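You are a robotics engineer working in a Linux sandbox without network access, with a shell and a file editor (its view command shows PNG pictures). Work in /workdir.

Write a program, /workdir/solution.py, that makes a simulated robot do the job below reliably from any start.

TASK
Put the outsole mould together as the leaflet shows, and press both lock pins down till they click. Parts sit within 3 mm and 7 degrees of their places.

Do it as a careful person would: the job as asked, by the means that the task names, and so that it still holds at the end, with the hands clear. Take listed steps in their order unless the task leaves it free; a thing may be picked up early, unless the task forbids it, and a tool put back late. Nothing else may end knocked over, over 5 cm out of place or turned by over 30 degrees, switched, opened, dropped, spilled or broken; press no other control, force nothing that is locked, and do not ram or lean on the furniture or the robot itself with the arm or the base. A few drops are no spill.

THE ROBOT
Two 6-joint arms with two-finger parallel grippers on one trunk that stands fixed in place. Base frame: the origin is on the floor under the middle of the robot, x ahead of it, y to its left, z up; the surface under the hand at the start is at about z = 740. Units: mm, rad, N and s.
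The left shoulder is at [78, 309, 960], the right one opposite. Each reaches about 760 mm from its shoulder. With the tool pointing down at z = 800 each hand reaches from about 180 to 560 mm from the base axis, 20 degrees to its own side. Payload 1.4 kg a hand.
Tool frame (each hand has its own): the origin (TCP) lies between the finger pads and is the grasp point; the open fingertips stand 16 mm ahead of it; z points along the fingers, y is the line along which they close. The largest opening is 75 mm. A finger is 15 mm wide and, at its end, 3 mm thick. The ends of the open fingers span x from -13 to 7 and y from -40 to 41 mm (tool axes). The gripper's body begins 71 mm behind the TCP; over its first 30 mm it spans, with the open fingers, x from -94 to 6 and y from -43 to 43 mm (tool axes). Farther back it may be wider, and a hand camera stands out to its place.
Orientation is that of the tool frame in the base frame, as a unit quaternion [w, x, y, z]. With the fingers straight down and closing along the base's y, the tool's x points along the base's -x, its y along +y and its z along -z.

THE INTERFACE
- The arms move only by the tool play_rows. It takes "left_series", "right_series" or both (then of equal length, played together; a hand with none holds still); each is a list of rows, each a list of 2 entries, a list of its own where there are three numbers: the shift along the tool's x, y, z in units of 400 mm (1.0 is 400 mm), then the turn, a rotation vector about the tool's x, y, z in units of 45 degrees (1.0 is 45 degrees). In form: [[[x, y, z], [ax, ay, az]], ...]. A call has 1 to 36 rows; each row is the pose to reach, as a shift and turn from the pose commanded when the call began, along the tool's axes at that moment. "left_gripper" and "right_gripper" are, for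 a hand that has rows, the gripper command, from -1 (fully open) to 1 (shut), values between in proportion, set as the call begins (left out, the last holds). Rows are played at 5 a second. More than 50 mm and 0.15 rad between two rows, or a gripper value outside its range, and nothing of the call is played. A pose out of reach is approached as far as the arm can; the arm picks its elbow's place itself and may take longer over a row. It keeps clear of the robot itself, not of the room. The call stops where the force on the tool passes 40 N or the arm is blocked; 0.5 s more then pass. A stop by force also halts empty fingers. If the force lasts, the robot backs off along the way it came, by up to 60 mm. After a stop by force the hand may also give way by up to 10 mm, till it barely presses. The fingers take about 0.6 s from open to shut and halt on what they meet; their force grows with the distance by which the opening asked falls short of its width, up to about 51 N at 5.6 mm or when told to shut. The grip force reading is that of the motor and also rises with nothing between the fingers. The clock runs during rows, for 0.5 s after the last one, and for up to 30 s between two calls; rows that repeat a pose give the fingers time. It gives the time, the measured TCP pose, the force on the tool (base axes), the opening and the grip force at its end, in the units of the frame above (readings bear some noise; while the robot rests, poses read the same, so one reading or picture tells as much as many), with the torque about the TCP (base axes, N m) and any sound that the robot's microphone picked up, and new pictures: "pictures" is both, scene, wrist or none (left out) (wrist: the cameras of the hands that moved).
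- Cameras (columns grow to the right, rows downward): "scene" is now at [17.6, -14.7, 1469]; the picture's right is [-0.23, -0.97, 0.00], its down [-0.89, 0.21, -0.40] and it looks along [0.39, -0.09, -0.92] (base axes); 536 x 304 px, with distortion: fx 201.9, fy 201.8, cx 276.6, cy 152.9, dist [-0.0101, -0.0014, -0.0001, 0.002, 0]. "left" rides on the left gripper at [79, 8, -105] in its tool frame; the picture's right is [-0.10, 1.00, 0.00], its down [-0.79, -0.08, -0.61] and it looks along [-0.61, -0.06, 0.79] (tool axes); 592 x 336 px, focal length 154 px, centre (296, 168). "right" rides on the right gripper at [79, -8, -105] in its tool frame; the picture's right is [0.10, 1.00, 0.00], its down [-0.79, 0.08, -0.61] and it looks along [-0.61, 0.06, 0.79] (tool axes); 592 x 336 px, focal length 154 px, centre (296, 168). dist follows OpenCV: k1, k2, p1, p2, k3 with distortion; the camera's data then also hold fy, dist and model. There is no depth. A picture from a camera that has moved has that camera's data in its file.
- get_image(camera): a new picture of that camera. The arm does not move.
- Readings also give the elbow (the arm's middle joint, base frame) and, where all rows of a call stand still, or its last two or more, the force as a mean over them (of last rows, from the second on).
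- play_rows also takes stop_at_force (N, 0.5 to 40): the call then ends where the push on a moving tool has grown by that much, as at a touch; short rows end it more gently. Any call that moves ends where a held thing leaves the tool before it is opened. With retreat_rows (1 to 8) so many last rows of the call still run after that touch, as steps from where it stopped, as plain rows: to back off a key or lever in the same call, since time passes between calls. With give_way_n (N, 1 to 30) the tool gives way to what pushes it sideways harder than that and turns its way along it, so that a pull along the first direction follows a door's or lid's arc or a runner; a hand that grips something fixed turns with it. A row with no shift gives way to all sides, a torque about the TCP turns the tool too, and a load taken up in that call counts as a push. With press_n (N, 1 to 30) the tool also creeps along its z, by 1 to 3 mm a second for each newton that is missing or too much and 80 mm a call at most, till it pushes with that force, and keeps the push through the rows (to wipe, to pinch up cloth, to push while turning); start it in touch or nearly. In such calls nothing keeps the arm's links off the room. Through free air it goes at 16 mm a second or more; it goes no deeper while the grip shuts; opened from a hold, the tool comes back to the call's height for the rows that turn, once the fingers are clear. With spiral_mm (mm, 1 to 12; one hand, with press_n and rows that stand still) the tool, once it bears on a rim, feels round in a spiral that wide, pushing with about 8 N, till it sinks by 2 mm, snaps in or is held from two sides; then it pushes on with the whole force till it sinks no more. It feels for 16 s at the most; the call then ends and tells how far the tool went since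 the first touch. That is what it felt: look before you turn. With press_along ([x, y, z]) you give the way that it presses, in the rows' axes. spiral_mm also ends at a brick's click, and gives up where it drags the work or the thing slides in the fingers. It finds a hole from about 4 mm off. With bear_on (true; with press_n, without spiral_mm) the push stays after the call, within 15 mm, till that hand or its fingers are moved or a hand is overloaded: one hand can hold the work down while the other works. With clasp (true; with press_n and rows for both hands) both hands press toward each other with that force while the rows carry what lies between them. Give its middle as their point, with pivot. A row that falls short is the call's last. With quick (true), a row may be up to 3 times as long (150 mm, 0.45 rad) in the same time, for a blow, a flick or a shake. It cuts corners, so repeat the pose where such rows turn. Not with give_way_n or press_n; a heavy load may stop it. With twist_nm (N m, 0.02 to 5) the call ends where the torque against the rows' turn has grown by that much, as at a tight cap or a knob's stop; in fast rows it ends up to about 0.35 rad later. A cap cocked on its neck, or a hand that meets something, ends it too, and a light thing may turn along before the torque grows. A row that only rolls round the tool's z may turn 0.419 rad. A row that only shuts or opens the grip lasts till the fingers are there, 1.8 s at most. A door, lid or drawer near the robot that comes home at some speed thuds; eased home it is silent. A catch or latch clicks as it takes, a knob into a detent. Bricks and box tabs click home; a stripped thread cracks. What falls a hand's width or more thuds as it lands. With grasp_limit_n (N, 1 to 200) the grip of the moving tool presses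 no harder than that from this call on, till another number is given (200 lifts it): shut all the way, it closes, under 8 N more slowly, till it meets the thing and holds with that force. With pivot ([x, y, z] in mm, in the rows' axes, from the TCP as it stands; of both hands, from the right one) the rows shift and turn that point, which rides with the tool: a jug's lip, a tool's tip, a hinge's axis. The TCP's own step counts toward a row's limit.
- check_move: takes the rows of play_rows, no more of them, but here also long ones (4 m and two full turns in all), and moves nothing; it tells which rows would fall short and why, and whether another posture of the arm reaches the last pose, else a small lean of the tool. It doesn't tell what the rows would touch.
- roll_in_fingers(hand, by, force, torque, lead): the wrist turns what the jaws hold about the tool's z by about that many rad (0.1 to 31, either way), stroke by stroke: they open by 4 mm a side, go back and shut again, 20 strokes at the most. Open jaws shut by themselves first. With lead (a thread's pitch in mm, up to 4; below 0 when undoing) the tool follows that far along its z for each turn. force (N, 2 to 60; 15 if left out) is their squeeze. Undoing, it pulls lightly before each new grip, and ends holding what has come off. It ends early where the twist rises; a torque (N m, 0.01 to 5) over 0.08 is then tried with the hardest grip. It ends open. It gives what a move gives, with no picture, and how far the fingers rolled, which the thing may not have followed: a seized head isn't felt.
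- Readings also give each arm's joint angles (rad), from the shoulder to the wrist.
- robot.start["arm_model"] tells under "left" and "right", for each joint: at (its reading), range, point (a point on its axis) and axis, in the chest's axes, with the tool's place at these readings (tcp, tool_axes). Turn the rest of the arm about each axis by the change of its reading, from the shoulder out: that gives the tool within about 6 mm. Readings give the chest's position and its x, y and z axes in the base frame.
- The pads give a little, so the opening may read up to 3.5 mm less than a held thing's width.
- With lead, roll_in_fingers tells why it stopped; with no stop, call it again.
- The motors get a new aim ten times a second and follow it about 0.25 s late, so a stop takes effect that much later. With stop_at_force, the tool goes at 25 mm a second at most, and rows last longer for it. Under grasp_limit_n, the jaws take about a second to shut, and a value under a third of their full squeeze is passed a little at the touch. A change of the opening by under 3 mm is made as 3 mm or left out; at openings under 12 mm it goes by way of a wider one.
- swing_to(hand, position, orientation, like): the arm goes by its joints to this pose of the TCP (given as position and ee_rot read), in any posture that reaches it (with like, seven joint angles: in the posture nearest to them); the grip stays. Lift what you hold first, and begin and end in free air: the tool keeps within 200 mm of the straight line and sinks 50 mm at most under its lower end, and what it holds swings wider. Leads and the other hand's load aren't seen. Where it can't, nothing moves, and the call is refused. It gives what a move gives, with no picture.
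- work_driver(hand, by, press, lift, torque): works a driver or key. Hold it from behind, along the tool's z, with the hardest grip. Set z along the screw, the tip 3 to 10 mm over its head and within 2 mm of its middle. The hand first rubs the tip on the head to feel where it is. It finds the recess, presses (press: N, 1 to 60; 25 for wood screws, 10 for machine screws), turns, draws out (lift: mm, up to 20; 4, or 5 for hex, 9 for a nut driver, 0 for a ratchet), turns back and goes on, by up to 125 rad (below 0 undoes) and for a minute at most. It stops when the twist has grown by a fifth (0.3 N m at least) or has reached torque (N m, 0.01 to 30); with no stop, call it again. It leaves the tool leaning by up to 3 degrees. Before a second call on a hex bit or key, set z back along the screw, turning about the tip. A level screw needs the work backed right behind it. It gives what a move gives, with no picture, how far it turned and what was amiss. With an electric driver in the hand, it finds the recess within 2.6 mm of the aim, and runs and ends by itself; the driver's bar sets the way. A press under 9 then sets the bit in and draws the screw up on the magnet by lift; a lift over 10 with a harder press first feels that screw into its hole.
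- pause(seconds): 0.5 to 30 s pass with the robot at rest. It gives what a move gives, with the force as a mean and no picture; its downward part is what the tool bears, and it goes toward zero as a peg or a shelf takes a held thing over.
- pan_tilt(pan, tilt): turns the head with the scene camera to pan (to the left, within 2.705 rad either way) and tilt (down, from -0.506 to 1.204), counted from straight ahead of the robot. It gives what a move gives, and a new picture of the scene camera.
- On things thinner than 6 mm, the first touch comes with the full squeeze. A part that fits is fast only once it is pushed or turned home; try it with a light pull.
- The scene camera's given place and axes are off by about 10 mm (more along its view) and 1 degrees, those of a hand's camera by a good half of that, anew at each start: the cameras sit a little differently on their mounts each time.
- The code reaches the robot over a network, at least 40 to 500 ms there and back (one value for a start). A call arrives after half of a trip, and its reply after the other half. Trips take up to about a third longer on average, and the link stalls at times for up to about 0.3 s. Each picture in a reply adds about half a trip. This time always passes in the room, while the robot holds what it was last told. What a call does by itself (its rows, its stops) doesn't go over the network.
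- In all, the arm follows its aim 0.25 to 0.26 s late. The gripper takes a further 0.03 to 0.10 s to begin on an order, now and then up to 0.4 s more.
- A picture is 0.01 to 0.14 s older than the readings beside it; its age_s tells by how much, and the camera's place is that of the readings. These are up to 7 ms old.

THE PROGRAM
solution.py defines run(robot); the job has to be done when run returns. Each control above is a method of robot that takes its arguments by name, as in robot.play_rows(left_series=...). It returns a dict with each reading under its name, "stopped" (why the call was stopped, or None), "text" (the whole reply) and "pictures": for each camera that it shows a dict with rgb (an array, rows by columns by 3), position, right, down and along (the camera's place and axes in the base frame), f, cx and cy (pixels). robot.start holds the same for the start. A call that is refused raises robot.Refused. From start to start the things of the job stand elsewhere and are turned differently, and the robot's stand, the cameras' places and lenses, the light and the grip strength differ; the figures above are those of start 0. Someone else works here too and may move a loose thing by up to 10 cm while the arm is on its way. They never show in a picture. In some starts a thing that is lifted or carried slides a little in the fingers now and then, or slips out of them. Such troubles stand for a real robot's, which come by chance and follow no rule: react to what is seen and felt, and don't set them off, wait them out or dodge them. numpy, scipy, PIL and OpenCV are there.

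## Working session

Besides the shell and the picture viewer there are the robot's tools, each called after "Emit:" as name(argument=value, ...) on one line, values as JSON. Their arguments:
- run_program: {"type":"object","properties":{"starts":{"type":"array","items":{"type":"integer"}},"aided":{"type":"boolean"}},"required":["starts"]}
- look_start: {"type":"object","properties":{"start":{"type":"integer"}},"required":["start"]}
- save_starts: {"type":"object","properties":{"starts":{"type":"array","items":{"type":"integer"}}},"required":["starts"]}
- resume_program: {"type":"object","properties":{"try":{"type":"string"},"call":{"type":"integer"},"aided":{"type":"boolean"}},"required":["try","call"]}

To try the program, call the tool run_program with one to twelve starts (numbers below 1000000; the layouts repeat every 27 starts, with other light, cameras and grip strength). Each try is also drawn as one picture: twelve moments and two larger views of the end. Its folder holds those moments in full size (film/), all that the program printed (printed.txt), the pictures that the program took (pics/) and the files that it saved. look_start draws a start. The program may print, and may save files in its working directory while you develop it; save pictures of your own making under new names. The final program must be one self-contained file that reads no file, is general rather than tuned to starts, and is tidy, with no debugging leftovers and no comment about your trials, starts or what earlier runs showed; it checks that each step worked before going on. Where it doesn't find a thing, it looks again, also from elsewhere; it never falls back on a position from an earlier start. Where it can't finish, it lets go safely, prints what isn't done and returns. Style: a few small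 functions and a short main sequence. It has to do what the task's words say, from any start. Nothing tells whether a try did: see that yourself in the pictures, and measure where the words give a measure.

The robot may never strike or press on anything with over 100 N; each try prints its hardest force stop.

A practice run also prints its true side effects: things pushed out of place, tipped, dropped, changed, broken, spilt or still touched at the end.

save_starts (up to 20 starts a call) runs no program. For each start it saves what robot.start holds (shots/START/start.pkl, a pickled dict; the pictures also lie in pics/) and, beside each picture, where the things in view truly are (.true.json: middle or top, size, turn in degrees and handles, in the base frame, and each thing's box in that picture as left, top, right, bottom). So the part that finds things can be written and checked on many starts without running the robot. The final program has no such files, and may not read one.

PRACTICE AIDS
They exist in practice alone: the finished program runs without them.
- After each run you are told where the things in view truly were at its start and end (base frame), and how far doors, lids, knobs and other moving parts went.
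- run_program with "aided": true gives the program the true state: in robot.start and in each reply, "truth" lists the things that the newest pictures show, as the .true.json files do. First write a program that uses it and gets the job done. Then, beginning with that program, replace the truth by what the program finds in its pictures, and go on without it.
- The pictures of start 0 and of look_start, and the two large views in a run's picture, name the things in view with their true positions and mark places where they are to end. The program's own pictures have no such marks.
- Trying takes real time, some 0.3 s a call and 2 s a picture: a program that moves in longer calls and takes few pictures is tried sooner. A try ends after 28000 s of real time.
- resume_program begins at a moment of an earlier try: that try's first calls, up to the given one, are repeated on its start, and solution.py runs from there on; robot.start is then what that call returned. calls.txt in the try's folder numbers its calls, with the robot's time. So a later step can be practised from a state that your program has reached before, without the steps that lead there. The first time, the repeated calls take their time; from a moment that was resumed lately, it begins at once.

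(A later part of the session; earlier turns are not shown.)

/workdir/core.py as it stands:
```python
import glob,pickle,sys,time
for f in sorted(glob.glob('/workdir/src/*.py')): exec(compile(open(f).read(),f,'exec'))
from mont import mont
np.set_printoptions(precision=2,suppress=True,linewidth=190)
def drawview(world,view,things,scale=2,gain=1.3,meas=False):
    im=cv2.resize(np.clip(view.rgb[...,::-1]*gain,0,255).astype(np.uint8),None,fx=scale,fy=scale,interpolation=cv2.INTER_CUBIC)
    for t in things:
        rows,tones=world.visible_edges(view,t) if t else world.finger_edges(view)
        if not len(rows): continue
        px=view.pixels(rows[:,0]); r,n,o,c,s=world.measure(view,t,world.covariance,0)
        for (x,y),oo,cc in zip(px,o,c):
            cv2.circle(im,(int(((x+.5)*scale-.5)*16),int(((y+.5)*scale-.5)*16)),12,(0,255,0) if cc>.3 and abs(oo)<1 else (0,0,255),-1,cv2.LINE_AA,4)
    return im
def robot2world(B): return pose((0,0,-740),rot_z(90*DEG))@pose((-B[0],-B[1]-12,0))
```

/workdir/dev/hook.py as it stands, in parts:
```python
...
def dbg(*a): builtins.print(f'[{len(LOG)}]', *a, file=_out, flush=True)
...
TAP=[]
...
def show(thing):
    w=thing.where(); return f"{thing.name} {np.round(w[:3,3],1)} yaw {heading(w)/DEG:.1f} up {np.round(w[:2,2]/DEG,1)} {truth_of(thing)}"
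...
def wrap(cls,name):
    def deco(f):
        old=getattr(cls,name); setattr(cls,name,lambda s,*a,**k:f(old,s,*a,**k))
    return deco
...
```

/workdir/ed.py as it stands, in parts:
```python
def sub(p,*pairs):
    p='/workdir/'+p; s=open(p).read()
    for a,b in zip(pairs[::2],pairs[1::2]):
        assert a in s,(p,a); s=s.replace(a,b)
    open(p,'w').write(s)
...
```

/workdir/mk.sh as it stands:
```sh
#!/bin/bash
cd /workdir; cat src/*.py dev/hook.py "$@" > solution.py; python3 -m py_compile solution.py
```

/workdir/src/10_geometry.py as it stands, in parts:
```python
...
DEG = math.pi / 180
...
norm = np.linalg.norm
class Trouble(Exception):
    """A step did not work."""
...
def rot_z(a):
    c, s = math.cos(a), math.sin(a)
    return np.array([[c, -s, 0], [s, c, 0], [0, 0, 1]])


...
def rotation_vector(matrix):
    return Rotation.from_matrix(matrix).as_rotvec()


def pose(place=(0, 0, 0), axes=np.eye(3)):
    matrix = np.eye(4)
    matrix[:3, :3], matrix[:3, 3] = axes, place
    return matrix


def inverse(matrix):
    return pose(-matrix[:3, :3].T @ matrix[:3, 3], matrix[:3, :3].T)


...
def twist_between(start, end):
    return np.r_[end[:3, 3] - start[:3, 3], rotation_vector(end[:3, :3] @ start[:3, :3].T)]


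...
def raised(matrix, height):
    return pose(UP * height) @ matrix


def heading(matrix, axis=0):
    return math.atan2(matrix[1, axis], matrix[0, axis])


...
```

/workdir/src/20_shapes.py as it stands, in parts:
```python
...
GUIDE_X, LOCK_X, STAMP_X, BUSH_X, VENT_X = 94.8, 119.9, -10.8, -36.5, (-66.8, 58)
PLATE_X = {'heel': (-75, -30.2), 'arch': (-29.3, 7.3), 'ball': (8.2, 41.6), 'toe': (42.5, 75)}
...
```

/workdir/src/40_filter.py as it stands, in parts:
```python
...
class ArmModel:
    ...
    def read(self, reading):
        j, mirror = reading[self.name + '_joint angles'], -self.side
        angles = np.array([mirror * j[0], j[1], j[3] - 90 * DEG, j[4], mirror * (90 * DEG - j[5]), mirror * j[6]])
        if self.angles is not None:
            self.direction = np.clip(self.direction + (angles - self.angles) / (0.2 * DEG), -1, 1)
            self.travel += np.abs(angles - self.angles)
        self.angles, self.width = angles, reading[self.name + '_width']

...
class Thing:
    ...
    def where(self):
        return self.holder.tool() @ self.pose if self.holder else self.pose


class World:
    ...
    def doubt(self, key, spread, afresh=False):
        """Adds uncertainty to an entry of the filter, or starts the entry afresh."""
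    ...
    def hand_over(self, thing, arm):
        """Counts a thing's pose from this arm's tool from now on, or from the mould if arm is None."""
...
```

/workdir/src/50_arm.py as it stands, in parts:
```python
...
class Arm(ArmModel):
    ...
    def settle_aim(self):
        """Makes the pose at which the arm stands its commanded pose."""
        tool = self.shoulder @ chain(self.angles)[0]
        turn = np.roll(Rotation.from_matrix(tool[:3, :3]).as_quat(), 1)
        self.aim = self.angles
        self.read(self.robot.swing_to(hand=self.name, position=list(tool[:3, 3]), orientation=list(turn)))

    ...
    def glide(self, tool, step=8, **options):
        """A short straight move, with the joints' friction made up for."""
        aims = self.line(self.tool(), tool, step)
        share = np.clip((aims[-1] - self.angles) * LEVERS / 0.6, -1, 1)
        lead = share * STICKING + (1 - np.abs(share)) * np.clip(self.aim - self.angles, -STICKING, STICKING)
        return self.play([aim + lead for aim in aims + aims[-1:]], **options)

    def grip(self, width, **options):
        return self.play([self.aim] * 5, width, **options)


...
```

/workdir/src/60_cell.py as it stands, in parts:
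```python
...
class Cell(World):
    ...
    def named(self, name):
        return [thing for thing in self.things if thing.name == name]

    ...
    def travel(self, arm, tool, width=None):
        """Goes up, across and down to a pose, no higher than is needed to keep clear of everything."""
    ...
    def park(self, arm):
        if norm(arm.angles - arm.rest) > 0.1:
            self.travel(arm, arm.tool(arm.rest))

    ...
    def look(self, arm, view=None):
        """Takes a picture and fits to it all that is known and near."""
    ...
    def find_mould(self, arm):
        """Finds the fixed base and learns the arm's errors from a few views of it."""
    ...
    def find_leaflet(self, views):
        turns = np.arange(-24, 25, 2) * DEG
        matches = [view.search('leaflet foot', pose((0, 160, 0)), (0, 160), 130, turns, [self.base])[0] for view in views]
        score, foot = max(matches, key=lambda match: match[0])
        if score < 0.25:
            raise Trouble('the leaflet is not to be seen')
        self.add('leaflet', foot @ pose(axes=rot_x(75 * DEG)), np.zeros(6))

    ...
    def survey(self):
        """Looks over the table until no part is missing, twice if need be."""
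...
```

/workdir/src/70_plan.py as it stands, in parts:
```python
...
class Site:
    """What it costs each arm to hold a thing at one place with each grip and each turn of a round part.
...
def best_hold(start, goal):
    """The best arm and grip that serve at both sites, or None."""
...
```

```bash
cd /workdir && cat dev/hook.py sn.py t12.py ed.py mont.py; ls runs shots
```

```text
# ======== development harness
import builtins, pickle, sys, time, traceback
np.set_printoptions(precision=2, suppress=True, linewidth=200)
_out = open('out.txt', 'w')
LOG = []
def dbg(*a): builtins.print(f'[{len(LOG)}]', *a, file=_out, flush=True)
class Tap:
    def __init__(s, robot): s._r = robot; s.start = robot.start; s.Refused = robot.Refused; s.last = robot.start
    def __getattr__(s, name):
        f = getattr(s._r, name)
        def call(**kw):
            try: o = f(**kw)
            except s.Refused as e:
                LOG.append((name, kw, {'refused': str(e)})); dbg('REFUSED', name, e); raise
            LOG.append((name, kw, o)); s.last = o
            if o.get('stopped'): dbg('STOPPED', o['stopped'][:150])
            return o
        return call
NAMES={'heel tread plate':'heel','arch tread plate':'arch','ball tread plate':'ball','toe tread plate':'toe','size stamp':'stamp','heel filler':'filler','mould frame':'frame','mould lid':'lid','guide pin':'guide pin','air vent':'vent','pouring bush':'bush','lock pin':'lock pin'}
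TAP=[]
def all_truth():
    for o in [TAP[0].start]+[l[2] for l in LOG]:
        t=o.get('truth') or []
        yield from (t['things'] if isinstance(t,dict) else t)
def base_centre():
    for t in all_truth():
        if t['name']=='pouring bush': return np.array([t['centre'][0]+107,t['centre'][1]-323,740])
def truth_of(thing):
    B=base_centre(); m=moved(thing.where(),thing.middle)
    if B is None: return ''
    c=[(rot_z(90*DEG)@(t['centre']-B),t) for t in all_truth() if NAMES.get(t['name'])==thing.name]
    if thing.name in('guide pin','vent','lock pin') and c:
        k=min(norm(p-m) for p,t in c); c=[x for x in c if norm(x[0]-m)<k+4]
    if not c: return ''
    p,t=c[-1]; return f"true err {np.round(m-p,1)} yaw {t['yaw']+90:.0f} tilt {t['tilt']}"
def show(thing):
    w=thing.where(); return f"{thing.name} {np.round(w[:3,3],1)} yaw {heading(w)/DEG:.1f} up {np.round(w[:2,2]/DEG,1)} {truth_of(thing)}"
def drawview(world,view,things,scale=2,gain=1.2):
    im=cv2.resize(np.clip(view.rgb[...,::-1]*gain,0,255).astype(np.uint8),None,fx=scale,fy=scale,interpolation=cv2.INTER_CUBIC)
    for t in things:
        rows,tones=world.visible_edges(view,t)
        if t.name=='leaflet':
            for x,y in view.pixels(moved(t.pose,t.corners[len(t.corners)//2:])): cv2.circle(im,(int(x*scale),int(y*scale)),1,(255,0,0),-1)
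        if not len(rows): continue
        px=view.pixels(rows[:,0]); r,n,o,c,s=world.measure(view,t,world.covariance,0)
        for (x,y),oo,cc in zip(px,o,c):
            cv2.circle(im,(int(((x+.5)*scale-.5)*16),int(((y+.5)*scale-.5)*16)),12,(0,255,0) if cc>.3 and abs(oo)<1 else (0,0,255),-1,cv2.LINE_AA,4)
    return im
def wrap(cls,name):
    def deco(f):
        old=getattr(cls,name); setattr(cls,name,lambda s,*a,**k:f(old,s,*a,**k))
    return deco
@wrap(Cell,'look')
def _(old,s,arm,*a,**k):
    T=arm.tool(); v=old(s,arm,*a,**k); e=twist_between(T,arm.tool())
    dbg('look',arm.name[0],np.round(arm.tool()[:3,3]),'inn',np.round(e[:3],1),' '.join(f'{t.name[:5]}:{g*100:.0f}' for t,g in v.shares.items() if g>=0))
    cv2.imwrite(f'o{len(LOG):04d}.jpg',drawview(s,v,s.things)); return v
@wrap(Cell,'recognise')
def _(old,s,view,names,spot,radius,*x):
    o2=s.observe; R=[]
    def obs(v,th,*a,**k): g=o2(v,th,*a,**k); R.append(f'{th[0].name}@{heading(th[0].pose)/DEG:.0f}:{g[0]:.2f}'); return g
    s.observe=obs
    try: t=old(s,view,names,spot,radius,*x)
    finally: del s.observe
    dbg('  recognise',np.round(spot),R[:-1] if t else R,'->',t and show(t)); return t
SNAP={}
@wrap(Cell,'picture')
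def _(old,s,arm):
    v=old(s,arm)
    SNAP[len(LOG)]=dict(arm=arm.name,cov=np.float32(s.covariance),things=[(t.name,t.pose.copy(),t.holder and t.holder.name) for t in s.things],
        arms={a.name:dict(errors={k:e.copy() for k,e in a.errors.items()},angles=a.angles,direction=a.direction,width=a.width,table_hue=a.table_hue,table_light=getattr(a,'table_light',None)) for a in s.arms})
    return v
_init=Trouble.__init__
def _tinit(s,*a): _init(s,*a); dbg('TROUBLE',*a)
Trouble.__init__=_tinit
def run(robot):
    tap = Tap(robot)
    TAP.append(tap)
    try: main(tap)
    except Exception:
        dbg(traceback.format_exc()); builtins.print(traceback.format_exc()[-300:])
    finally: pickle.dump((dict(robot.start), LOG), open('log.pkl', 'wb')); pickle.dump(SNAP,open('snap.pkl','wb'))
from core import *
import core,functools
class Fake:
    Refused=Exception
    def __init__(s,st): s.start=st
@functools.lru_cache(2)
def files(run): return pickle.load(open(f'/workdir/runs/{run}/log.pkl','rb')),pickle.load(open(f'/workdir/runs/{run}/snap.pkl','rb'))
def load(run,n):
    (st,L),S=files(run); S=S[n]; c=[x for x in (globals().get('Fitter'),globals().get('Cell')) if x][0](Fake(st)); A={a.name:a for a in c.arms}
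    for t in list(c.things): c.remove(t)
    for name,where,h in S['things']:
        t=c.add(name,where.copy(),np.zeros(6)); t.holder=A.get(h)
        if h: A[h].load=t
    c.base=c.things[0]; c.covariance=np.float64(S['cov'])
    for h,d in S['arms'].items():
        A[h].__dict__.update({k:({kk:vv.copy() for kk,vv in v.items()} if k=='errors' else v) for k,v in d.items()}); A[h].aim=A[h].angles
    a=A[S['arm']]; c.arm=a
    return c,a,View(a,L[n-1][2]['pictures'][a.name])
def ortho(v,M,z,w,h,res):
    u,t=np.meshgrid((np.arange(int(w*res))+.5)/res-w/2,-((np.arange(int(h*res))+.5)/res-h/2))
    P=moved(M,np.stack([u,t,np.full_like(u,z)],-1)); return np.clip(sampled(v.rgb,v.pixels(P))[...,::-1]*150/np.exp(v.arm.table_light),0,255).astype(np.uint8)
def crop(c,v,point,things,half=45,scale=6):
    im=drawview(c,v,things,scale); x,y=np.int32(v.pixels(np.array(point,float))*scale); im=np.pad(im,((half*scale,)*2,(half*scale,)*2,(0,0)))
    return im[y:y+2*half*scale,x:x+2*half*scale]
from sn import *
import json
GOALS=[('stamp',(STAMP_X,0,17),7)]+[(n,(np.mean(PLATE_X[n]),0,24),14) for n in('arch','heel','ball','toe')]+[('filler',(-52.6,0,38),10),('guide pin',(GUIDE_X,0,8),20),('guide pin',(-GUIDE_X,0,8),20),('frame',(0,0,28),36),('lid',(0,0,50),14),('vent',(VENT_X[1],0,51),7),('vent',(VENT_X[0],0,51),7),('bush',(BUSH_X,0,51),7),('lock pin',(LOCK_X,0,13),45),('lock pin',(-LOCK_X,0,13),45)]
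def pitch(T): return round(math.atan2(-T[2,0],-T[2,2])/DEG)
def desc(h): return '-' if not h else f'{h.arm.name[0]} c{h.cost:.1f} w{h.width:.0f} p{pitch(h.start@h.grip)}/{pitch(h.goal@h.grip)} y{heading(-h.start@h.grip)/DEG:.0f}/{heading(-h.goal@h.grip)/DEG:.0f}'
if __name__=='__main__':
  for n in 'stamp arch heel ball toe filler frame lid vent bush'.split()+['lock pin','guide pin']: print(n,len(grips(n).costs),end='; ')
  for run in sys.argv[1:]:
    c,a,v=load(run,max(files(run)[1])); c.look(a,v); 
    c.missing=[n for ns in LOOSE.values() for n in ns]
    for t in c.things:
        if t.name in c.missing: c.missing.remove(t.name)
    c.follow_blobs(v); done=[]; print('\n',run)
    for name,p,rise in GOALS:
        t=[x for x in c.named(name) if x not in done]
        if not t: continue
        t=t[0]; done.append(t); t0=time.time(); G=pose(p)
        s,g=Site(c,t,t.pose,20,12),Site(c,t,G,rise,6); h=best_hold(s,g); t1=time.time(); r=''
        if not h or h.cost>9:
            sp=[pose((-p[0] if name=='guide pin' else VENT_X[0],0,p[2]))] if name in('guide pin','vent') else list(free_spots(c,t))
            cost,f=best_stopover(s,[Site(c,t,w,10,12) for w in sp],g); r=f'relay {len(sp)} {cost:.1f} {desc(f)} {f and np.round(f.goal[:2,3])}'
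            if f: r+=' then '+desc(best_hold(Site(c,t,f.goal,20,12),g))
        print(name,desc(h),r,f'{t1-t0:.1f}s {time.time()-t1:.1f}s'); t.pose=G
def sub(p,*pairs):
    p='/workdir/'+p; s=open(p).read()
    for a,b in zip(pairs[::2],pairs[1::2]):
        assert a in s,(p,a); s=s.replace(a,b)
    open(p,'w').write(s)
def between(p,a,b,new):
    p='/workdir/'+p; s=open(p).read(); i=s.index(a); j=s.index(b,i) if b else len(s); open(p,'w').write(s[:i]+new+s[j:])
import sys, cv2, numpy as np
def mont(files, out, cols=2, scale=1.0, crop=None, label=True):
    ims=[]
    for f in files:
        im=cv2.imread(f) if isinstance(f,str) else f
        if crop: im=im[crop[1]:crop[3],crop[0]:crop[2]]
        im=cv2.resize(im,None,fx=scale,fy=scale,interpolation=cv2.INTER_CUBIC)
        if label and isinstance(f,str): cv2.putText(im,f[-34:],(3,12),0,0.45,(0,255,255),1)
        ims.append(im)
    h=max(i.shape[0] for i in ims); w=max(i.shape[1] for i in ims)
    rows=(len(ims)+cols-1)//cols
    M=np.zeros((rows*h,cols*w,3),np.uint8)
    for k,i in enumerate(ims):
        M[k//cols*h:k//cols*h+i.shape[0],k%cols*w:k%cols*w+i.shape[1]]=i
    cv2.imwrite(out,M)
if __name__=='__main__':
    out=sys.argv[1]; cols=int(sys.argv[2]); scale=float(sys.argv[3]); a=sys.argv[4:]
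    crop=None
    if ',' in a[0]: crop=[int(x) for x in a[0].split(',')]; a=a[1:]
    mont(a,out,cols,scale,crop)
runs:
002_start1
003_start7
004_start7
006_start7
007_start3
007_start7
008_start3
009_start7
010_start0
010_start10
010_start13
010_start2
010_start3
010_start8
011_start8
012_start8
013_start0
013_start12
013_start18
013_start3
014_start0
014_start9
015_start0
015_start13
015_start9

shots:
0
1
10
11
12
13
14
15
16
17
18
19
2
27
28
29
3
30
34
4
5
54
6
7
8
9
```

View /workdir/start0/pics/000_scene.png

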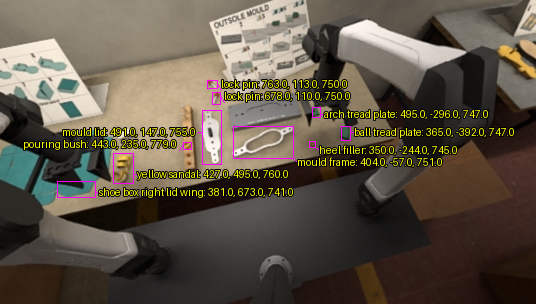

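```bash
cd /workdir && ls runs/015_start0 runs/015_start0/film | head -80; cat runs/015_start0/out.txt | tail -30; cat shots/0/pics/000_scene.true.json | head -c 5000
```

```text
runs/015_start0:
calls.txt
film
film.png
log.pkl
o0025.jpg
o0027.jpg
o0029.jpg
o0031.jpg
o0034.jpg
o0036.jpg
o0038.jpg
o0040.jpg
o0043.jpg
o0046.jpg
o0049.jpg
o0051.jpg
o0053.jpg
o0055.jpg
o0057.jpg
o0059.jpg
o0062.jpg
o0064.jpg
o0066.jpg
o0068.jpg
o0070.jpg
o0073.jpg
o0075.jpg
o0077.jpg
o0079.jpg
o0082.jpg
o0084.jpg
o0086.jpg
o0088.jpg
o0090.jpg
o0092.jpg
o0094.jpg
o0097.jpg
o0100.jpg
o0102.jpg
o0104.jpg
o0106.jpg
o0108.jpg
o0110.jpg
o0113.jpg
o0115.jpg
o0117.jpg
o0119.jpg
o0121.jpg
o0123.jpg
o0125.jpg
o0127.jpg
o0129.jpg
o0132.jpg
o0134.jpg
o0136.jpg
o0138.jpg
o0140.jpg
o0142.jpg
o0144.jpg
o0146.jpg
o0148.jpg
o0150.jpg
o0152.jpg
o0154.jpg
o0156.jpg
o0159.jpg
o0161.jpg
o0164.jpg
o0166.jpg
o0168.jpg
o0171.jpg
o0173.jpg
o0175.jpg
out.txt
pics
printed.txt
snap.pkl
solution.py

[156] look r [191.   7.  71.] inn [-0.5  0.2  0.9] base:83 lid:69 frame:78 fille:79 arch:70 heel:99 stamp:97
[159] look l [-479. -226.   59.] inn [1.6 1.9 1.5] base:91 lid:75 rack:73 vent:100 vent:99 bush:83
[161] look l [-455. -251.   63.] inn [-1.  -0.9 -0.9] lid:100 rack:95 vent:100 vent:99 bush:100
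[164] look r [ 224. -174.   58.] inn [-0.5  0.4 -0.4] base:77 lid:72 frame:92 fille:74 arch:87 ball:77
[166] look r [ 405. -116.   67.] inn [-0.1 -1.7 -0.6] base:90 toe:83 arch:68 heel:74 ball:73
[168] look r [ 389. -135.   63.] inn [-1.1 -0.4 -0.6] base:76 frame:92 toe:93 arch:76 ball:85
[171] look l [-159.   95.   51.] inn [-0.7 -0.3  1.5] base:76 lid:71 rack:100 lock :69
[173] look l [-169.   89.   72.] inn [ -0.8  -8.  -10.4] base:6 lid:4 rack:17 lock :20
[175] look l [-195.  136.   71.] inn [-3.2  3.3  3.3] base:9 rack:0 lock :38
[175]   recognise [-221.  231.] ['lock pin@-147:0.74', 'lock pin@-82:0.24'] -> lock pin [-192.9  172.    10. ] yaw -58.1 up [-29.9  48.9] true err [ -7.7 -15.2  -0. ] yaw 34 tilt 90
[175] base [0. 0. 0.] yaw -0.0 up [-0. -0.] 
[175] next workplace [-645.    0.    0.] yaw 0.0 up [0. 0.] 
[175] leaflet [ 74. 172.   0.] yaw 16.0 up [ 15.3 -53.2] 
[175] lid [-238.6  -56.1   -0. ] yaw 92.1 up [0.2 0.1] true err [-3.3  2.9 -0. ] yaw 92 tilt 0
[175] rack [-326.7  -49.1    0.1] yaw 90.2 up [0.1 0.1] 
[175] vent [-326.5 -178.8   27. ] yaw 90.2 up [0. 0.] true err [-3.5  2.3  0.8] yaw 0 tilt 0
[175] vent [-326.5 -144.5   27. ] yaw 90.2 up [0. 0.] true err [-3.5  2.6  0.7] yaw 0 tilt 0
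[175] bush [-326.4 -104.1   27. ] yaw 90.2 up [0.1 0.1] true err [-3.4  3.   0.8] yaw 0 tilt 0
[175] guide pin [-327.1   30.2   14.2] yaw 90.2 up [ 0.  -0.2] true err [-4.1  3.1 -0.3] yaw 0 tilt 0
[175] guide pin [-327.2   70.5   14.6] yaw 90.2 up [-0.1 -0.1] true err [-4.2  3.5  0.1] yaw 0 tilt 0
[175] frame [ -33.3 -143.7    0.1] yaw 13.3 up [0. 0.] true err [-2.2  2.1  0.1] yaw 13 tilt 0
[175] filler [ 154.2 -198.3   -0. ] yaw 0.0 up [-0. -0.] true err [-1.8  1.7 -0. ] yaw -4 tilt 0
[175] toe [318.2  -7.9   0. ] yaw 65.0 up [-0.2  0.1] true err [-1.1  2.7  0. ] yaw 65 tilt 0
[175] arch [207.2 -51.3  -0.1] yaw 94.7 up [-0.4  0.3] true err [-2.2  3.7 -0.1] yaw 95 tilt 0
[175] heel [224.3  71.9   0.5] yaw 13.4 up [-0.3 -0. ] true err [-0.8  3.1  0.5] yaw 13 tilt 0
[175] stamp [138.1  90.9   0. ] yaw -0.1 up [ 0.  -0.1] true err [-1.9  3.9  0.5] yaw 269 tilt 0
[175] ball [ 303.5 -182.6   -0. ] yaw -24.2 up [-0.  0.] true err [-0.7  2.2 -0. ] yaw -24 tilt 0
[175] lock pin [-215.9  103.6   10. ] yaw -115.6 up [26.3 50.9] true err [-4.1  2.4 -0. ] yaw -27 tilt 90
[175] lock pin [-192.9  172.    10. ] yaw -58.1 up [-29.9  48.9] true err [ -7.7 -15.2  -0. ] yaw 34 tilt 90
[175] 48.228730897
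{"time_s": 0.0, "things": [{"name": "heel tread plate", "centre": [619.0, -313.0, 752.0], "size": [45.0, 44.0, 24.0], "yaw": -77.0, "tilt": 0, "foot_top_z": [740.0, 764.0]}, {"name": "arch tread plate", "centre": [495.0, -296.0, 747.0], "size": [37.0, 50.0, 14.0], "yaw": 5.0, "tilt": 0, "foot_top_z": [740.0, 754.0], "box": [312, 107, 320, 117]}, {"name": "ball tread plate", "centre": [365.0, -392.0, 747.0], "size": [34.0, 59.0, 14.0], "yaw": -114.0, "tilt": 0, "foot_top_z": [740.0, 754.0], "box": [341, 126, 350, 140]}, {"name": "toe tread plate", "centre": [539.0, -408.0, 747.0], "size": [33.0, 58.0, 14.0], "yaw": -25.0, "tilt": 0, "foot_top_z": [740.0, 754.0]}, {"name": "heel filler", "centre": [350.0, -244.0, 745.0], "size": [24.0, 24.0, 10.0], "yaw": -94.0, "tilt": 0, "foot_top_z": [740.0, 750.0], "box": [309, 141, 315, 147]}, {"name": "mould frame", "centre": [404.0, -57.0, 751.0], "size": [264.0, 75.0, 22.0], "yaw": -77.0, "tilt": 0, "foot_top_z": [740.0, 762.0], "box": [233, 126, 293, 158]}, {"name": "mould lid", "centre": [491.0, 147.0, 755.0], "size": [264.0, 75.0, 30.0], "yaw": 2.0, "tilt": 0, "foot_top_z": [740.0, 770.0], "box": [202, 110, 221, 164]}, {"name": "guide pin", "centre": [617.0, 235.0, 782.0], "size": [10.0, 10.0, 56.0], "yaw": -90.0, "tilt": 0, "foot_top_z": [754.0, 810.0]}, {"name": "air vent", "centre": [403.0, 235.0, 776.0], "size": [13.0, 13.0, 20.0], "yaw": -90.0, "tilt": 0, "foot_top_z": [767.0, 786.0]}, {"name": "guide pin", "centre": [577.0, 235.0, 782.0], "size": [10.0, 10.0, 56.0], "yaw": -90.0, "tilt": 0, "foot_top_z": [754.0, 810.0]}, {"name": "air vent", "centre": [369.0, 235.0, 776.0], "size": [13.0, 13.0, 20.0], "yaw": -90.0, "tilt": 0, "foot_top_z": [767.0, 786.0]}, {"name": "pouring bush", "centre": [443.0, 235.0, 779.0], "size": [24.0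, 24.0, 26.0], "yaw": -90.0, "tilt": 0, "foot_top_z": [767.0, 792.0], "box": [183, 142, 191, 149]}, {"name": "lock pin", "centre": [763.0, 113.0, 750.0], "size": [20.0, 20.0, 60.0], "yaw": -56.0, "tilt": 90, "foot_top_z": [738.0, 762.0], "box": [207, 80, 217, 88]}, {"name": "lock pin", "centre": [678.0, 110.0, 750.0], "size": [20.0, 20.0, 60.0], "yaw": -117.0, "tilt": 90, "foot_top_z": [736.0, 764.0], "box": [212, 92, 220, 104]}, {"name": "yellow sandal", "centre": [427.0, 495.0, 760.0], "size": [122.0, 48.0, 39.0], "yaw": -5.0, "tilt": 0, "foot_top_z": [740.0, 779.0], "box": [113, 153, 133, 183]}, {"name": "shoe box right lid wing", "centre": [381.0, 673.0, 741.0], "handles": [[367.0, 662.0, 741.0]], "moves": "turns", "axis": [0.0, 1.0, 0.0], "pivot": [400.0, 676.0, 741.0], "now": 0.0, "shut_open": [90.0, 0.0], "box": [57, 181, 95, 197]}]}
```

View /workdir/runs/015_start9/film.png

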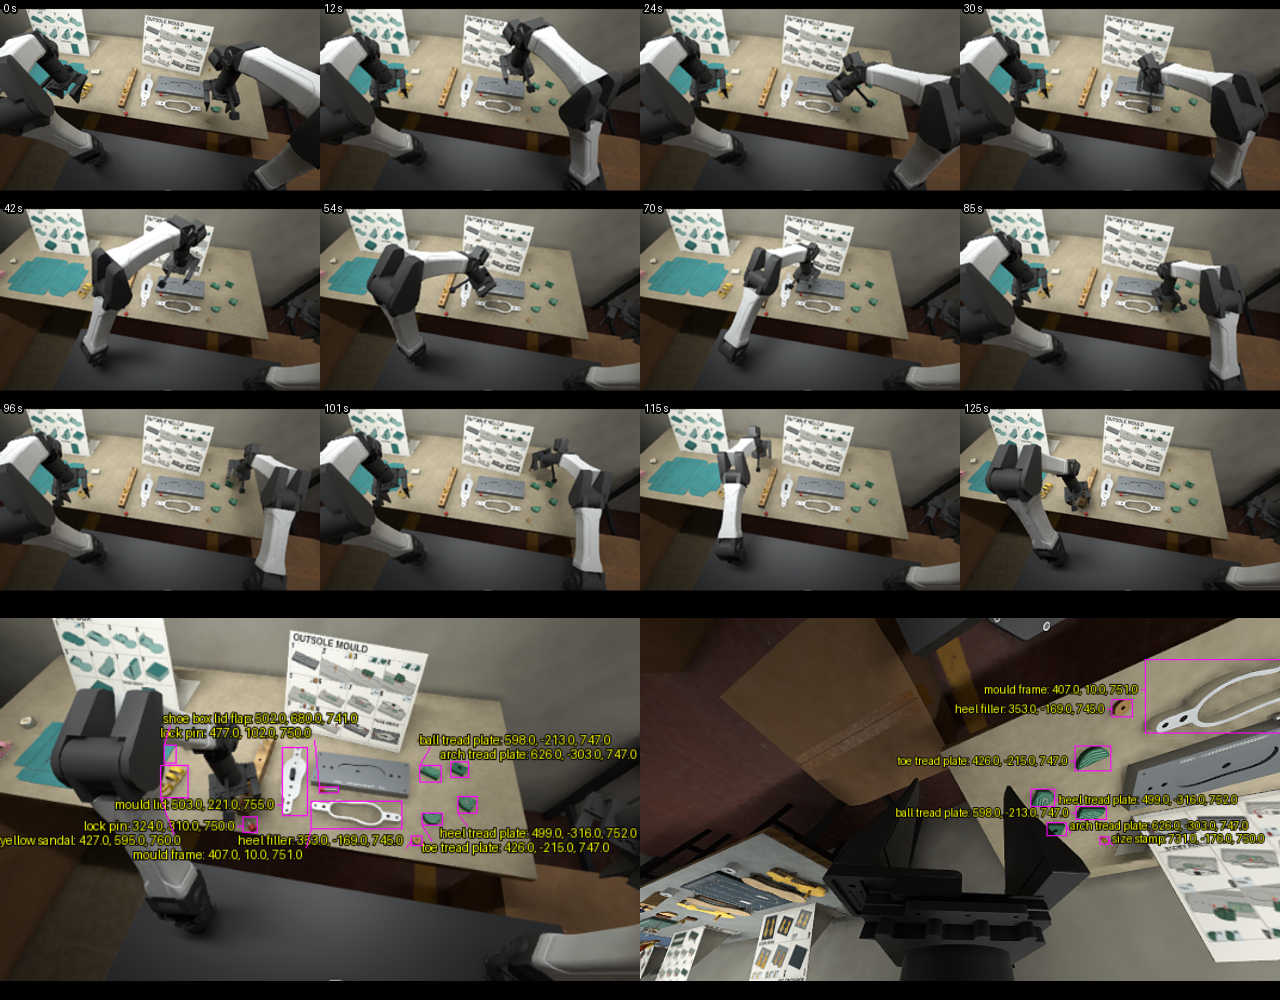

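```bash
cd /workdir && cat runs/015_start9/out.txt | tail -48 | cut -c1-200; ls v | tail -30
```

```text
[12] leaflet [-60. 146.   0.] yaw -8.0 up [ -7.7 -54.8] 
[25] look l [-298. -111.  170.] inn [0.6 0.6 0.3] base:82
[25]   recognise [-214.  -46.] ['lid@95:0.97', 'lid@-85:0.53', 'frame@95:0.46', 'frame@-85:0.37'] -> lid [-212.8  -43.9   -0. ] yaw 94.6 up [-0.  0.] true err [-3.5  3.1 -0. ] yaw 95 tilt 0
[25]   recognise [-328.  -14.] ['rack@90:0.62', 'rack@-90:0.52'] -> rack [-326.5  -49.5    0. ] yaw 90.0 up [ 0. -0.] 
[27] look l [-101.  -45.   76.] inn [ 0.3 -0.4  0.9] base:83 lid:88 rack:77 guide:27 guide:47
[27]   recognise [  17. -141.] ['frame@-0:0.77', 'frame@180:0.46'] -> frame [  -0.2 -140.8    0. ] yaw -0.1 up [-0. -0.] true err [-2.2  1.9  0. ] yaw 0 tilt 0
[27]   recognise [-111.  -72.] ['lock pin@-115:0.63', 'lock pin@-74:0.37'] -> lock pin [-59.9 -66.6  10.1] yaw -164.0 up [-56.7  -8.1] true err [0.1 2.2 0. ] yaw 98 tilt 90
[30] look r [ 159. -152.   61.] inn [-0.8 -0.2  0.3] base:100 lid:80 rack:63 frame:97
[30]   recognise [ 228. -118.] ['toe@-85:0.83', 'toe@-50:0.52', 'arch@155:0.29', 'heel@-175:0.37', 'ball@75:0.34'] -> toe [ 228.1 -121.1   -0. ] yaw -80.9 up [0. 0.] true err [ 0.2  2.8 -0. ] yaw -81 
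[30]   recognise [ 180. -195.] ['filler@-0:0.68'] -> filler [ 179.4 -195.1   -0. ] yaw 0.1 up [ 0. -0.] true err [-1.6  1.9 -0. ] yaw -69 tilt 0
[32] look r [331. -19.  73.] inn [-0.  -1.9  0.2] base:83 toe:85
[32]   recognise [330. -49.] ['heel@-30:0.90', 'heel@65:0.60', 'arch@75:0.42', 'arch@-30:0.53', 'ball@-30:0.46'] -> heel [326.8 -48.4   0. ] yaw -28.6 up [0. 0.] true err [-1.   2.7  0. ] yaw -29 tilt
[34] look r [321.  83.  63.] inn [-0.2  0.1  0. ] base:90
[34]   recognise [222.  53.] ['ball@-115:0.72', 'ball@65:0.45', 'arch@-115:0.25', 'arch@65:0.39'] -> ball [223.   52.4   0. ] yaw -113.6 up [-0.  0.] true err [-2.2  4.5  0. ] yaw 245 tilt 0
[34]   recognise [316.  83.] ['arch@65:0.86', 'arch@-115:0.67'] -> arch [315.8  80.5   0. ] yaw 64.4 up [-0.  0.] true err [-0.4  5.1  0. ] yaw 64 tilt 0
[36] look r [212. 155.  87.] inn [-0.5  0.4 -0. ] base:70 lid:46 ball:84
[36]   recognise [177. 196.] ['stamp@-0:0.82'] -> stamp [182.9 189.1   0. ] yaw 0.5 up [-0. -0.] true err [-5.1  8.1  0.5] yaw 124 tilt 0
[39] look l [-405.  142.   67.] inn [-0.8  0.   0.4] rack:71 guide:23
[41] look l [-407.  147.   73.] inn [ 0.5 -0.9 -0.7] rack:62 guide:17
[43] look l [-311. -205.   64.] inn [ 1.  -1.   0.7] base:75 lid:94 rack:68 vent:92 vent:91 bush:78 frame:69
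[43]   recognise [-286. -236.] ['lock pin@-126:0.54', 'lock pin@143:0.42'] -> lock pin [-325.  -201.2   10.1] yaw -43.1 up [ 42.5 -38.4] true err [-4.6  4.6  0.1] yaw 230 tilt 90
[43] base [0. 0. 0.] yaw -0.0 up [-0. -0.] 
[43] next workplace [-645.    0.    0.] yaw 0.0 up [0. 0.] 
[43] leaflet [-60. 146.   0.] yaw -8.0 up [ -7.7 -54.8] 
[43] lid [-213.   -44.    -0.2] yaw 94.8 up [0.  0.1] true err [-3.7  3.  -0.2] yaw 95 tilt 0
[43] rack [-326.4  -50.     0.1] yaw 90.0 up [0.  0.1] 
[43] vent [-326.4 -178.5   26.9] yaw 90.0 up [-0.  -0.1] true err [-3.4  2.6  0.7] yaw 0 tilt 0
[43] vent [-326.2 -144.6   26.9] yaw 90.0 up [ 0.1 -0. ] true err [-3.2  2.4  0.7] yaw 0 tilt 0
[43] bush [-326.1 -103.2   27.1] yaw 90.0 up [0. 0.] true err [-3.1  3.8  0.8] yaw 0 tilt 0
[43] guide pin [-326.    29.2   14. ] yaw 90.0 up [ 0.  -0.1] true err [-3.   2.2 -0.5] yaw 0 tilt 0
[43] guide pin [-326.3   69.7   13.7] yaw 90.0 up [ 0.2 -0.3] true err [-3.2  2.6 -0.8] yaw 0 tilt 0
[43] frame [  -0.3 -140.7    0. ] yaw -0.0 up [-0. -0.] true err [-2.3  2.1  0. ] yaw 0 tilt 0
[43] lock pin [-59.9 -66.5  10.1] yaw -163.8 up [-56.7  -8.1] true err [0.2 2.2 0. ] yaw 98 tilt 90
[43] toe [ 228.1 -121.3    0. ] yaw -80.9 up [ 0. -0.] true err [0.3 2.6 0. ] yaw -81 tilt 0
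[43] filler [ 179.4 -195.2   -0. ] yaw 0.1 up [ 0. -0.] true err [-1.6  1.8 -0. ] yaw -69 tilt 0
[43] heel [326.7 -48.4   0. ] yaw -28.6 up [0. 0.] true err [-1.2  2.7  0. ] yaw -29 tilt 0
[43] ball [223.   51.9   0. ] yaw -113.8 up [-0.   0.1] true err [-2.2  4.   0. ] yaw 245 tilt 0
[43] arch [315.7  80.    0. ] yaw 64.3 up [-0.  0.] true err [-0.6  4.6  0. ] yaw 64 tilt 0
[43] stamp [182.9 189.1   0. ] yaw 0.5 up [-0. -0.] true err [-5.1  8.1  0.5] yaw 124 tilt 0
[43] lock pin [-325.  -201.2   10.1] yaw -43.1 up [ 42.5 -38.4] true err [-4.6  4.6  0.1] yaw 230 tilt 90
[43] 11.084607637
a.png
b.png
base_ortho.npy
basefit.pkl
c.png
cal1.pkl
cal2.pkl
fingdata.pkl
```

```bash
cd /workdir && cat > src/80_skills.py <<'EOF'


# ---------------------------------------------------------------- picking and fitting

SLIP = np.array([0.7, 0.1, 0.7, 0.2 * DEG, 1 * DEG, 0.2 * DEG])


class Fitter(Cell):
    """Picks parts up and fits them."""

    def home_in(self, arm, target, tolerance, tries=3):
        """Moves and looks until the tool stands this near to the pose that target gives."""
        for _ in range(tries):
            arm.glide(target())
            self.look(arm)
            if norm(twist_between(arm.tool(), target())[:2]) < tolerance:
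                break

    def pick(self, thing, hold):
        arm, thing.pose = hold.arm, hold.start

        def tool(height):
            return raised(thing.pose @ hold.grip, height)

        self.travel(arm, tool(35), hold.width + 12)
        self.look(arm)
        self.home_in(arm, lambda: tool(18), 1.5)
        self.home_in(arm, lambda: tool(0), 1.5, 2)
        arm.grip(0)
        if abs(arm.width - hold.width) > 5:
            raise Trouble(f'the {thing.name} is not between the fingers')
        self.hand_over(thing, arm)
        off = thing.pose @ hold.grip
        thing.pose = pose((0, off[1, 3] * -1, 0)) @ thing.pose
        self.doubt(thing, np.array([1, 0.7, 0.5, 1 * DEG, 1 * DEG, 3 * DEG]))
        self.look(arm)
        arm.glide(raised(arm.tool(), 30))
        self.doubt(thing, SLIP)
        self.look(arm)

    def insert(self, arm, goal, rise):
        thing = arm.load

        def tool(height):
            return raised(goal @ inverse(thing.pose), height)

        def height():
            return thing.where()[2, 3] - goal[2, 3]

        self.travel(arm, tool(rise + 12))
        self.doubt(thing, SLIP)
        self.look(arm)
        self.home_in(arm, lambda: tool(rise + 3), 0.8)
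        for _ in range(3):
            wanted = height()
            while wanted > -3 and height() < wanted + 3:
                wanted = max(wanted - 7, -3)
                arm.glide(tool(wanted), 3)
            self.look(arm)
            if height() < 1.5:
                break
            arm.press(8, spiral_mm=4)
            self.look(arm)
            if height() < 1.5:
                break

    def release(self, arm):
        thing = arm.load
        self.hand_over(thing, None)
        arm.grip(arm.width + 8)
        self.doubt(thing, np.array([1, 1, 1.5, 1 * DEG, 1 * DEG, 1 * DEG]))
        arm.glide(raised(arm.tool(), 30))
        arm.settle_aim()
        self.look(arm)
EOF
python3 - <<'EOF'
import sys; sys.path.insert(0,'/workdir')
from ed import *
sub('src/50_arm.py','''    def grip(self, width, **options):''','''    def press(self, force, **options):
        """Lets the robot push straight down with this force."""
        options[self.name + '_series'] = [[[0, 0, 0], [0, 0, 0]]] * 5
        reply = self.robot.play_rows(press_n=force, press_along=list(-self.tool()[2, :3]), **options)
        self.read(reply)
        self.settle_aim()
        return reply

    def grip(self, width, **options):''')
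sub('dev/hook.py','''def run(robot):''','''def rel(arm):
    t=arm.load
    return f"T {np.round(arm.tool()[:3,3],1)} w {arm.width:.1f}"+(f" | {t.name} {np.round(t.where()[:3,3],1)} r {np.round(rotation_vector(t.where()[:3,:3])/DEG,1)}" if t else '')
def force(arm): return np.round(rot_z(90*DEG)@TAP[0].last[arm.name+'_wrist_force'],1)
@wrap(Arm,'glide')
def _(old,s,tool,*a,**k):
    r=old(s,tool,*a,**k); e=twist_between(tool,s.tool()); dbg('  glide err',np.round(e[:3],1),np.round(e[3:]/DEG,1),'F',force(s),rel(s)); return r
@wrap(Arm,'grip')
def _(old,s,w,**k):
    T=s.tool(); r=old(s,w,**k); dbg('  grip',round(w,1),'moved',np.round(s.tool()[:3,3]-T[:3,3],1),'gf',r[s.name+'_grasp_force'],'F',force(s),rel(s)); return r
@wrap(Arm,'press')
def _(old,s,f,**k):
    T=s.tool(); t0=TAP[0].last['t']; r=old(s,f,**k); dbg('  press',f,k,'moved',np.round(s.tool()[:3,3]-T[:3,3],1),f"{r['t']-t0:.1f}s F",np.round(rot_z(90*DEG)@r[s.name+'_wrist_force'],1),force(s),rel(s),'|',r['text'][:260].replace('\\n',' ')); return r
def pitch_of(T): return round(math.atan2(-T[2,0],-T[2,2])/DEG)
def desc(h): return '-' if not h else f'{h.arm.name[0]} c{h.cost:.1f} w{h.width:.0f} p{pitch_of(h.start@h.grip)}/{pitch_of(h.goal@h.grip)} y{heading(-h.start@h.grip)/DEG:.0f}/{heading(-h.goal@h.grip)/DEG:.0f}'
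def run(robot):''',
"""' '.join(f'{t.name[:5]}:{g*100:.0f}' for t,g in v.shares.items() if g>=0))""","""' '.join(f'{t.name[:5]}:{g*100:.0f}' for t,g in v.shares.items() if g>=0),'|',rel(arm) if arm.load else '')""")
EOF
cat > dev/e5.py <<'EOF'
GOALS=[('stamp',(STAMP_X,0,17),7)]+[(n,(np.mean(PLATE_X[n]),0,24),14 if n!='heel' else 14) for n in('arch','heel','ball','toe')]+[('filler',(-52.6,0,38),10)]
def main(robot):
    c=Fitter(robot); c.park(c.arms[1]); views=c.find_mould(c.arms[0]); c.find_leaflet(views); c.find_mould(c.arms[1])
    c.missing=[n for n in c.missing if n!='lock pin']; c.survey()
    for name,p,rise in GOALS:
        t=c.named(name)[0]; h=best_hold(Site(c,t,t.pose,20,12),Site(c,t,pose(p),rise,6)); dbg('=====',name,desc(h),show(t))
        c.pick(t,h); c.insert(h.arm,h.goal,rise); c.release(h.arm); dbg('placed',show(t))
EOF
./mk.sh dev/e5.py; grep -n "" runs/015_start13/out.txt | tail -20 | cut -c1-110
```

```text
23:[40] base [0. 0. 0.] yaw -0.0 up [-0.  0.] 
24:[40] next workplace [-645.    0.    0.] yaw 0.0 up [0. 0.] 
25:[40] leaflet [ 26. 152.   0.] yaw -14.0 up [-13.4 -53.7] 
26:[40] lid [-446.   -11.3    0. ] yaw -101.3 up [ 0.  -0.1] true err [-4.2  2.7  0. ] yaw 259 tilt 0
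27:[40] rack [-326.6  -49.7   -0. ] yaw 90.1 up [0. 0.] 
28:[40] vent [-326.3 -178.2   27. ] yaw 90.2 up [-0. -0.] true err [-3.3  2.8  0.7] yaw 0 tilt 0
29:[40] vent [-326.4 -144.2   27. ] yaw 90.2 up [-0. -0.] true err [-3.4  2.8  0.7] yaw 0 tilt 0
30:[40] bush [-326.5 -104.2   27. ] yaw 90.2 up [-0. -0.] true err [-3.5  2.8  0.7] yaw 0 tilt 0
31:[40] guide pin [-326.8   29.8   14. ] yaw 90.2 up [-0. -0.] true err [-3.8  2.8 -0.5] yaw 0 tilt 0
32:[40] guide pin [-326.9   69.8   14. ] yaw 90.2 up [-0. -0.] true err [-3.9  2.8 -0.5] yaw 0 tilt 0
33:[40] lock pin [-249.8  170.4   10. ] yaw 171.9 up [-54.8 -16.8] true err [-0.7  4.5  0. ] yaw 108 tilt 90
34:[40] lock pin [-420.8 -198.7   10.1] yaw 175.3 up [-56.4  -9.9] true err [-2.6  0.1  0.1] yaw -77 tilt 90
35:[40] arch [214.3  23.9   0. ] yaw 124.2 up [-0.1  0. ] true err [-1.8  3.1  0. ] yaw 125 tilt 0
36:[40] filler [290.8  87.3  -0.1] yaw -0.3 up [-0.  0.] true err [-1.2  4.3 -0.1] yaw -57 tilt 0
37:[40] ball [234.1 -54.   -0. ] yaw 116.8 up [-0.1 -0.1] true err [-1.7  3.1 -0. ] yaw 117 tilt 0
38:[40] frame [   0.1 -143.6   -0. ] yaw -18.1 up [-0. -0.] true err [-2.   2.2 -0. ] yaw -18 tilt 0
39:[40] heel [329. 156.   0.] yaw 78.3 up [0. 0.] true err [-0.2  5.1  0. ] yaw 81 tilt 0
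40:[40] toe [389.9 143.5  -0. ] yaw 5.3 up [0. 0.] true err [-0.1  5.6 -0. ] yaw 5 tilt 0
41:[40] stamp [435.  -27.5  -0. ] yaw -0.0 up [-0. -0.] true err [0.  2.5 0.5] yaw 33 tilt 0
42:[40] 10.599175301999999
```

Emit:
run_program(starts=[13], aided=true)

```text
start 13: the program ran to its end; ended at 530 s after 209 calls; force stops 0; side effects: none; picture: runs/016_start13/film.png
truly, at the start (base frame, mm): heel tread plate middle [601.0, -267.0, 752.0], turned -9.0 degrees; arch tread plate middle [470.0, -153.0, 747.0], turned 35.0 degrees; ball tread plate middle [393.0, -174.0, 747.0], turned 27.0 degrees; toe tread plate middle [587.0, -328.0, 747.0], turned -85.0 degrees; size stamp middle [420.0, -373.0, 750.0], turned -57.0 degrees; heel filler middle [533.0, -230.0, 745.0], turned -147.0 degrees; mould frame middle [304.0, 60.0, 751.0], turned -108.0 degrees; mould lid middle [436.0, 504.0, 755.0], turned 169.0 degrees; guide pin middle [517.0, 385.0, 782.0], turned -90.0 degrees; air vent middle [303.0, 385.0, 776.0], turned -90.0 degrees; guide pin middle [477.0, 385.0, 782.0], turned -90.0 degrees; air vent middle [269.0, 385.0, 776.0], turned -90.0 degrees; pouring bush middle [343.0, 385.0, 779.0], turned -90.0 degrees; lock pin middle [246.0, 510.0, 750.0], turned -167.0 degrees; lock pin middle [607.0, 340.0, 750.0], turned 18.0 degrees
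truly, at the end (base frame, mm): heel tread plate middle [445.0, 116.0, 782.0], turned -99.0 degrees; arch tread plate middle [482.0, 75.0, 775.0], turned -35.0 degrees; ball tread plate middle [447.0, 35.0, 770.0], turned -90.0 degrees; toe tread plate middle [587.0, -328.0, 747.0], turned -85.0 degrees; size stamp middle [456.0, 92.0, 769.0], turned 12.0 degrees; heel filler middle [533.0, -230.0, 745.0], turned -147.0 degrees; mould frame middle [304.0, 60.0, 751.0], turned -108.0 degrees; mould lid middle [436.0, 504.0, 755.0], turned 169.0 degrees; guide pin middle [517.0, 385.0, 782.0], turned -90.0 degrees; guide pin middle [477.0, 385.0, 782.0], turned -90.0 degrees; pouring bush middle [343.0, 385.0, 779.0], turned -90.0 degrees; lock pin middle [246.0, 510.0, 750.0], turned -167.0 degrees; lock pin middle [607.0, 340.0, 750.0], turned 18.0 degrees; mould leaflet middle [694.0, 43.0, 873.0], turned -104.0 degrees; yellow sandal middle [327.0, 645.0, 760.0], turned -5.0 degrees; buckle pack middle [477.0, 645.0, 751.0], turned -82.0 degrees
truly, parts that move: shoe box lid flap turns from 90 (shut) to 0 (open) degrees: 0 at the start, 0 to 0 on the way, 0 at the end; shoe box left lid wing turns from 90 (shut) to 0 (open) degrees: 0 at the start, 0 to 0 on the way, 0 at the end; shoe box left back ear turns from 90 (shut) to 0 (open) degrees: 0 at the start, 0 to 0 on the way, 0 at the end; shoe box lid turns from 90 (shut) to 0 (open) degrees: 0 at the start, 0 to 0 on the way, 0 at the end
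n.py", line 1400, in main
    c.pick(t,h); c.insert(h.arm,h.goal,rise); c.release(h.arm); dbg('placed',show(t))
    ~~~~~~^^^^^
  File "solution.py", line 1240, in pick
    arm, thing.pose = hold.arm, hold.start
                      ^^^^^^^^
AttributeError: 'NoneType' object has no attribute 'arm'
```

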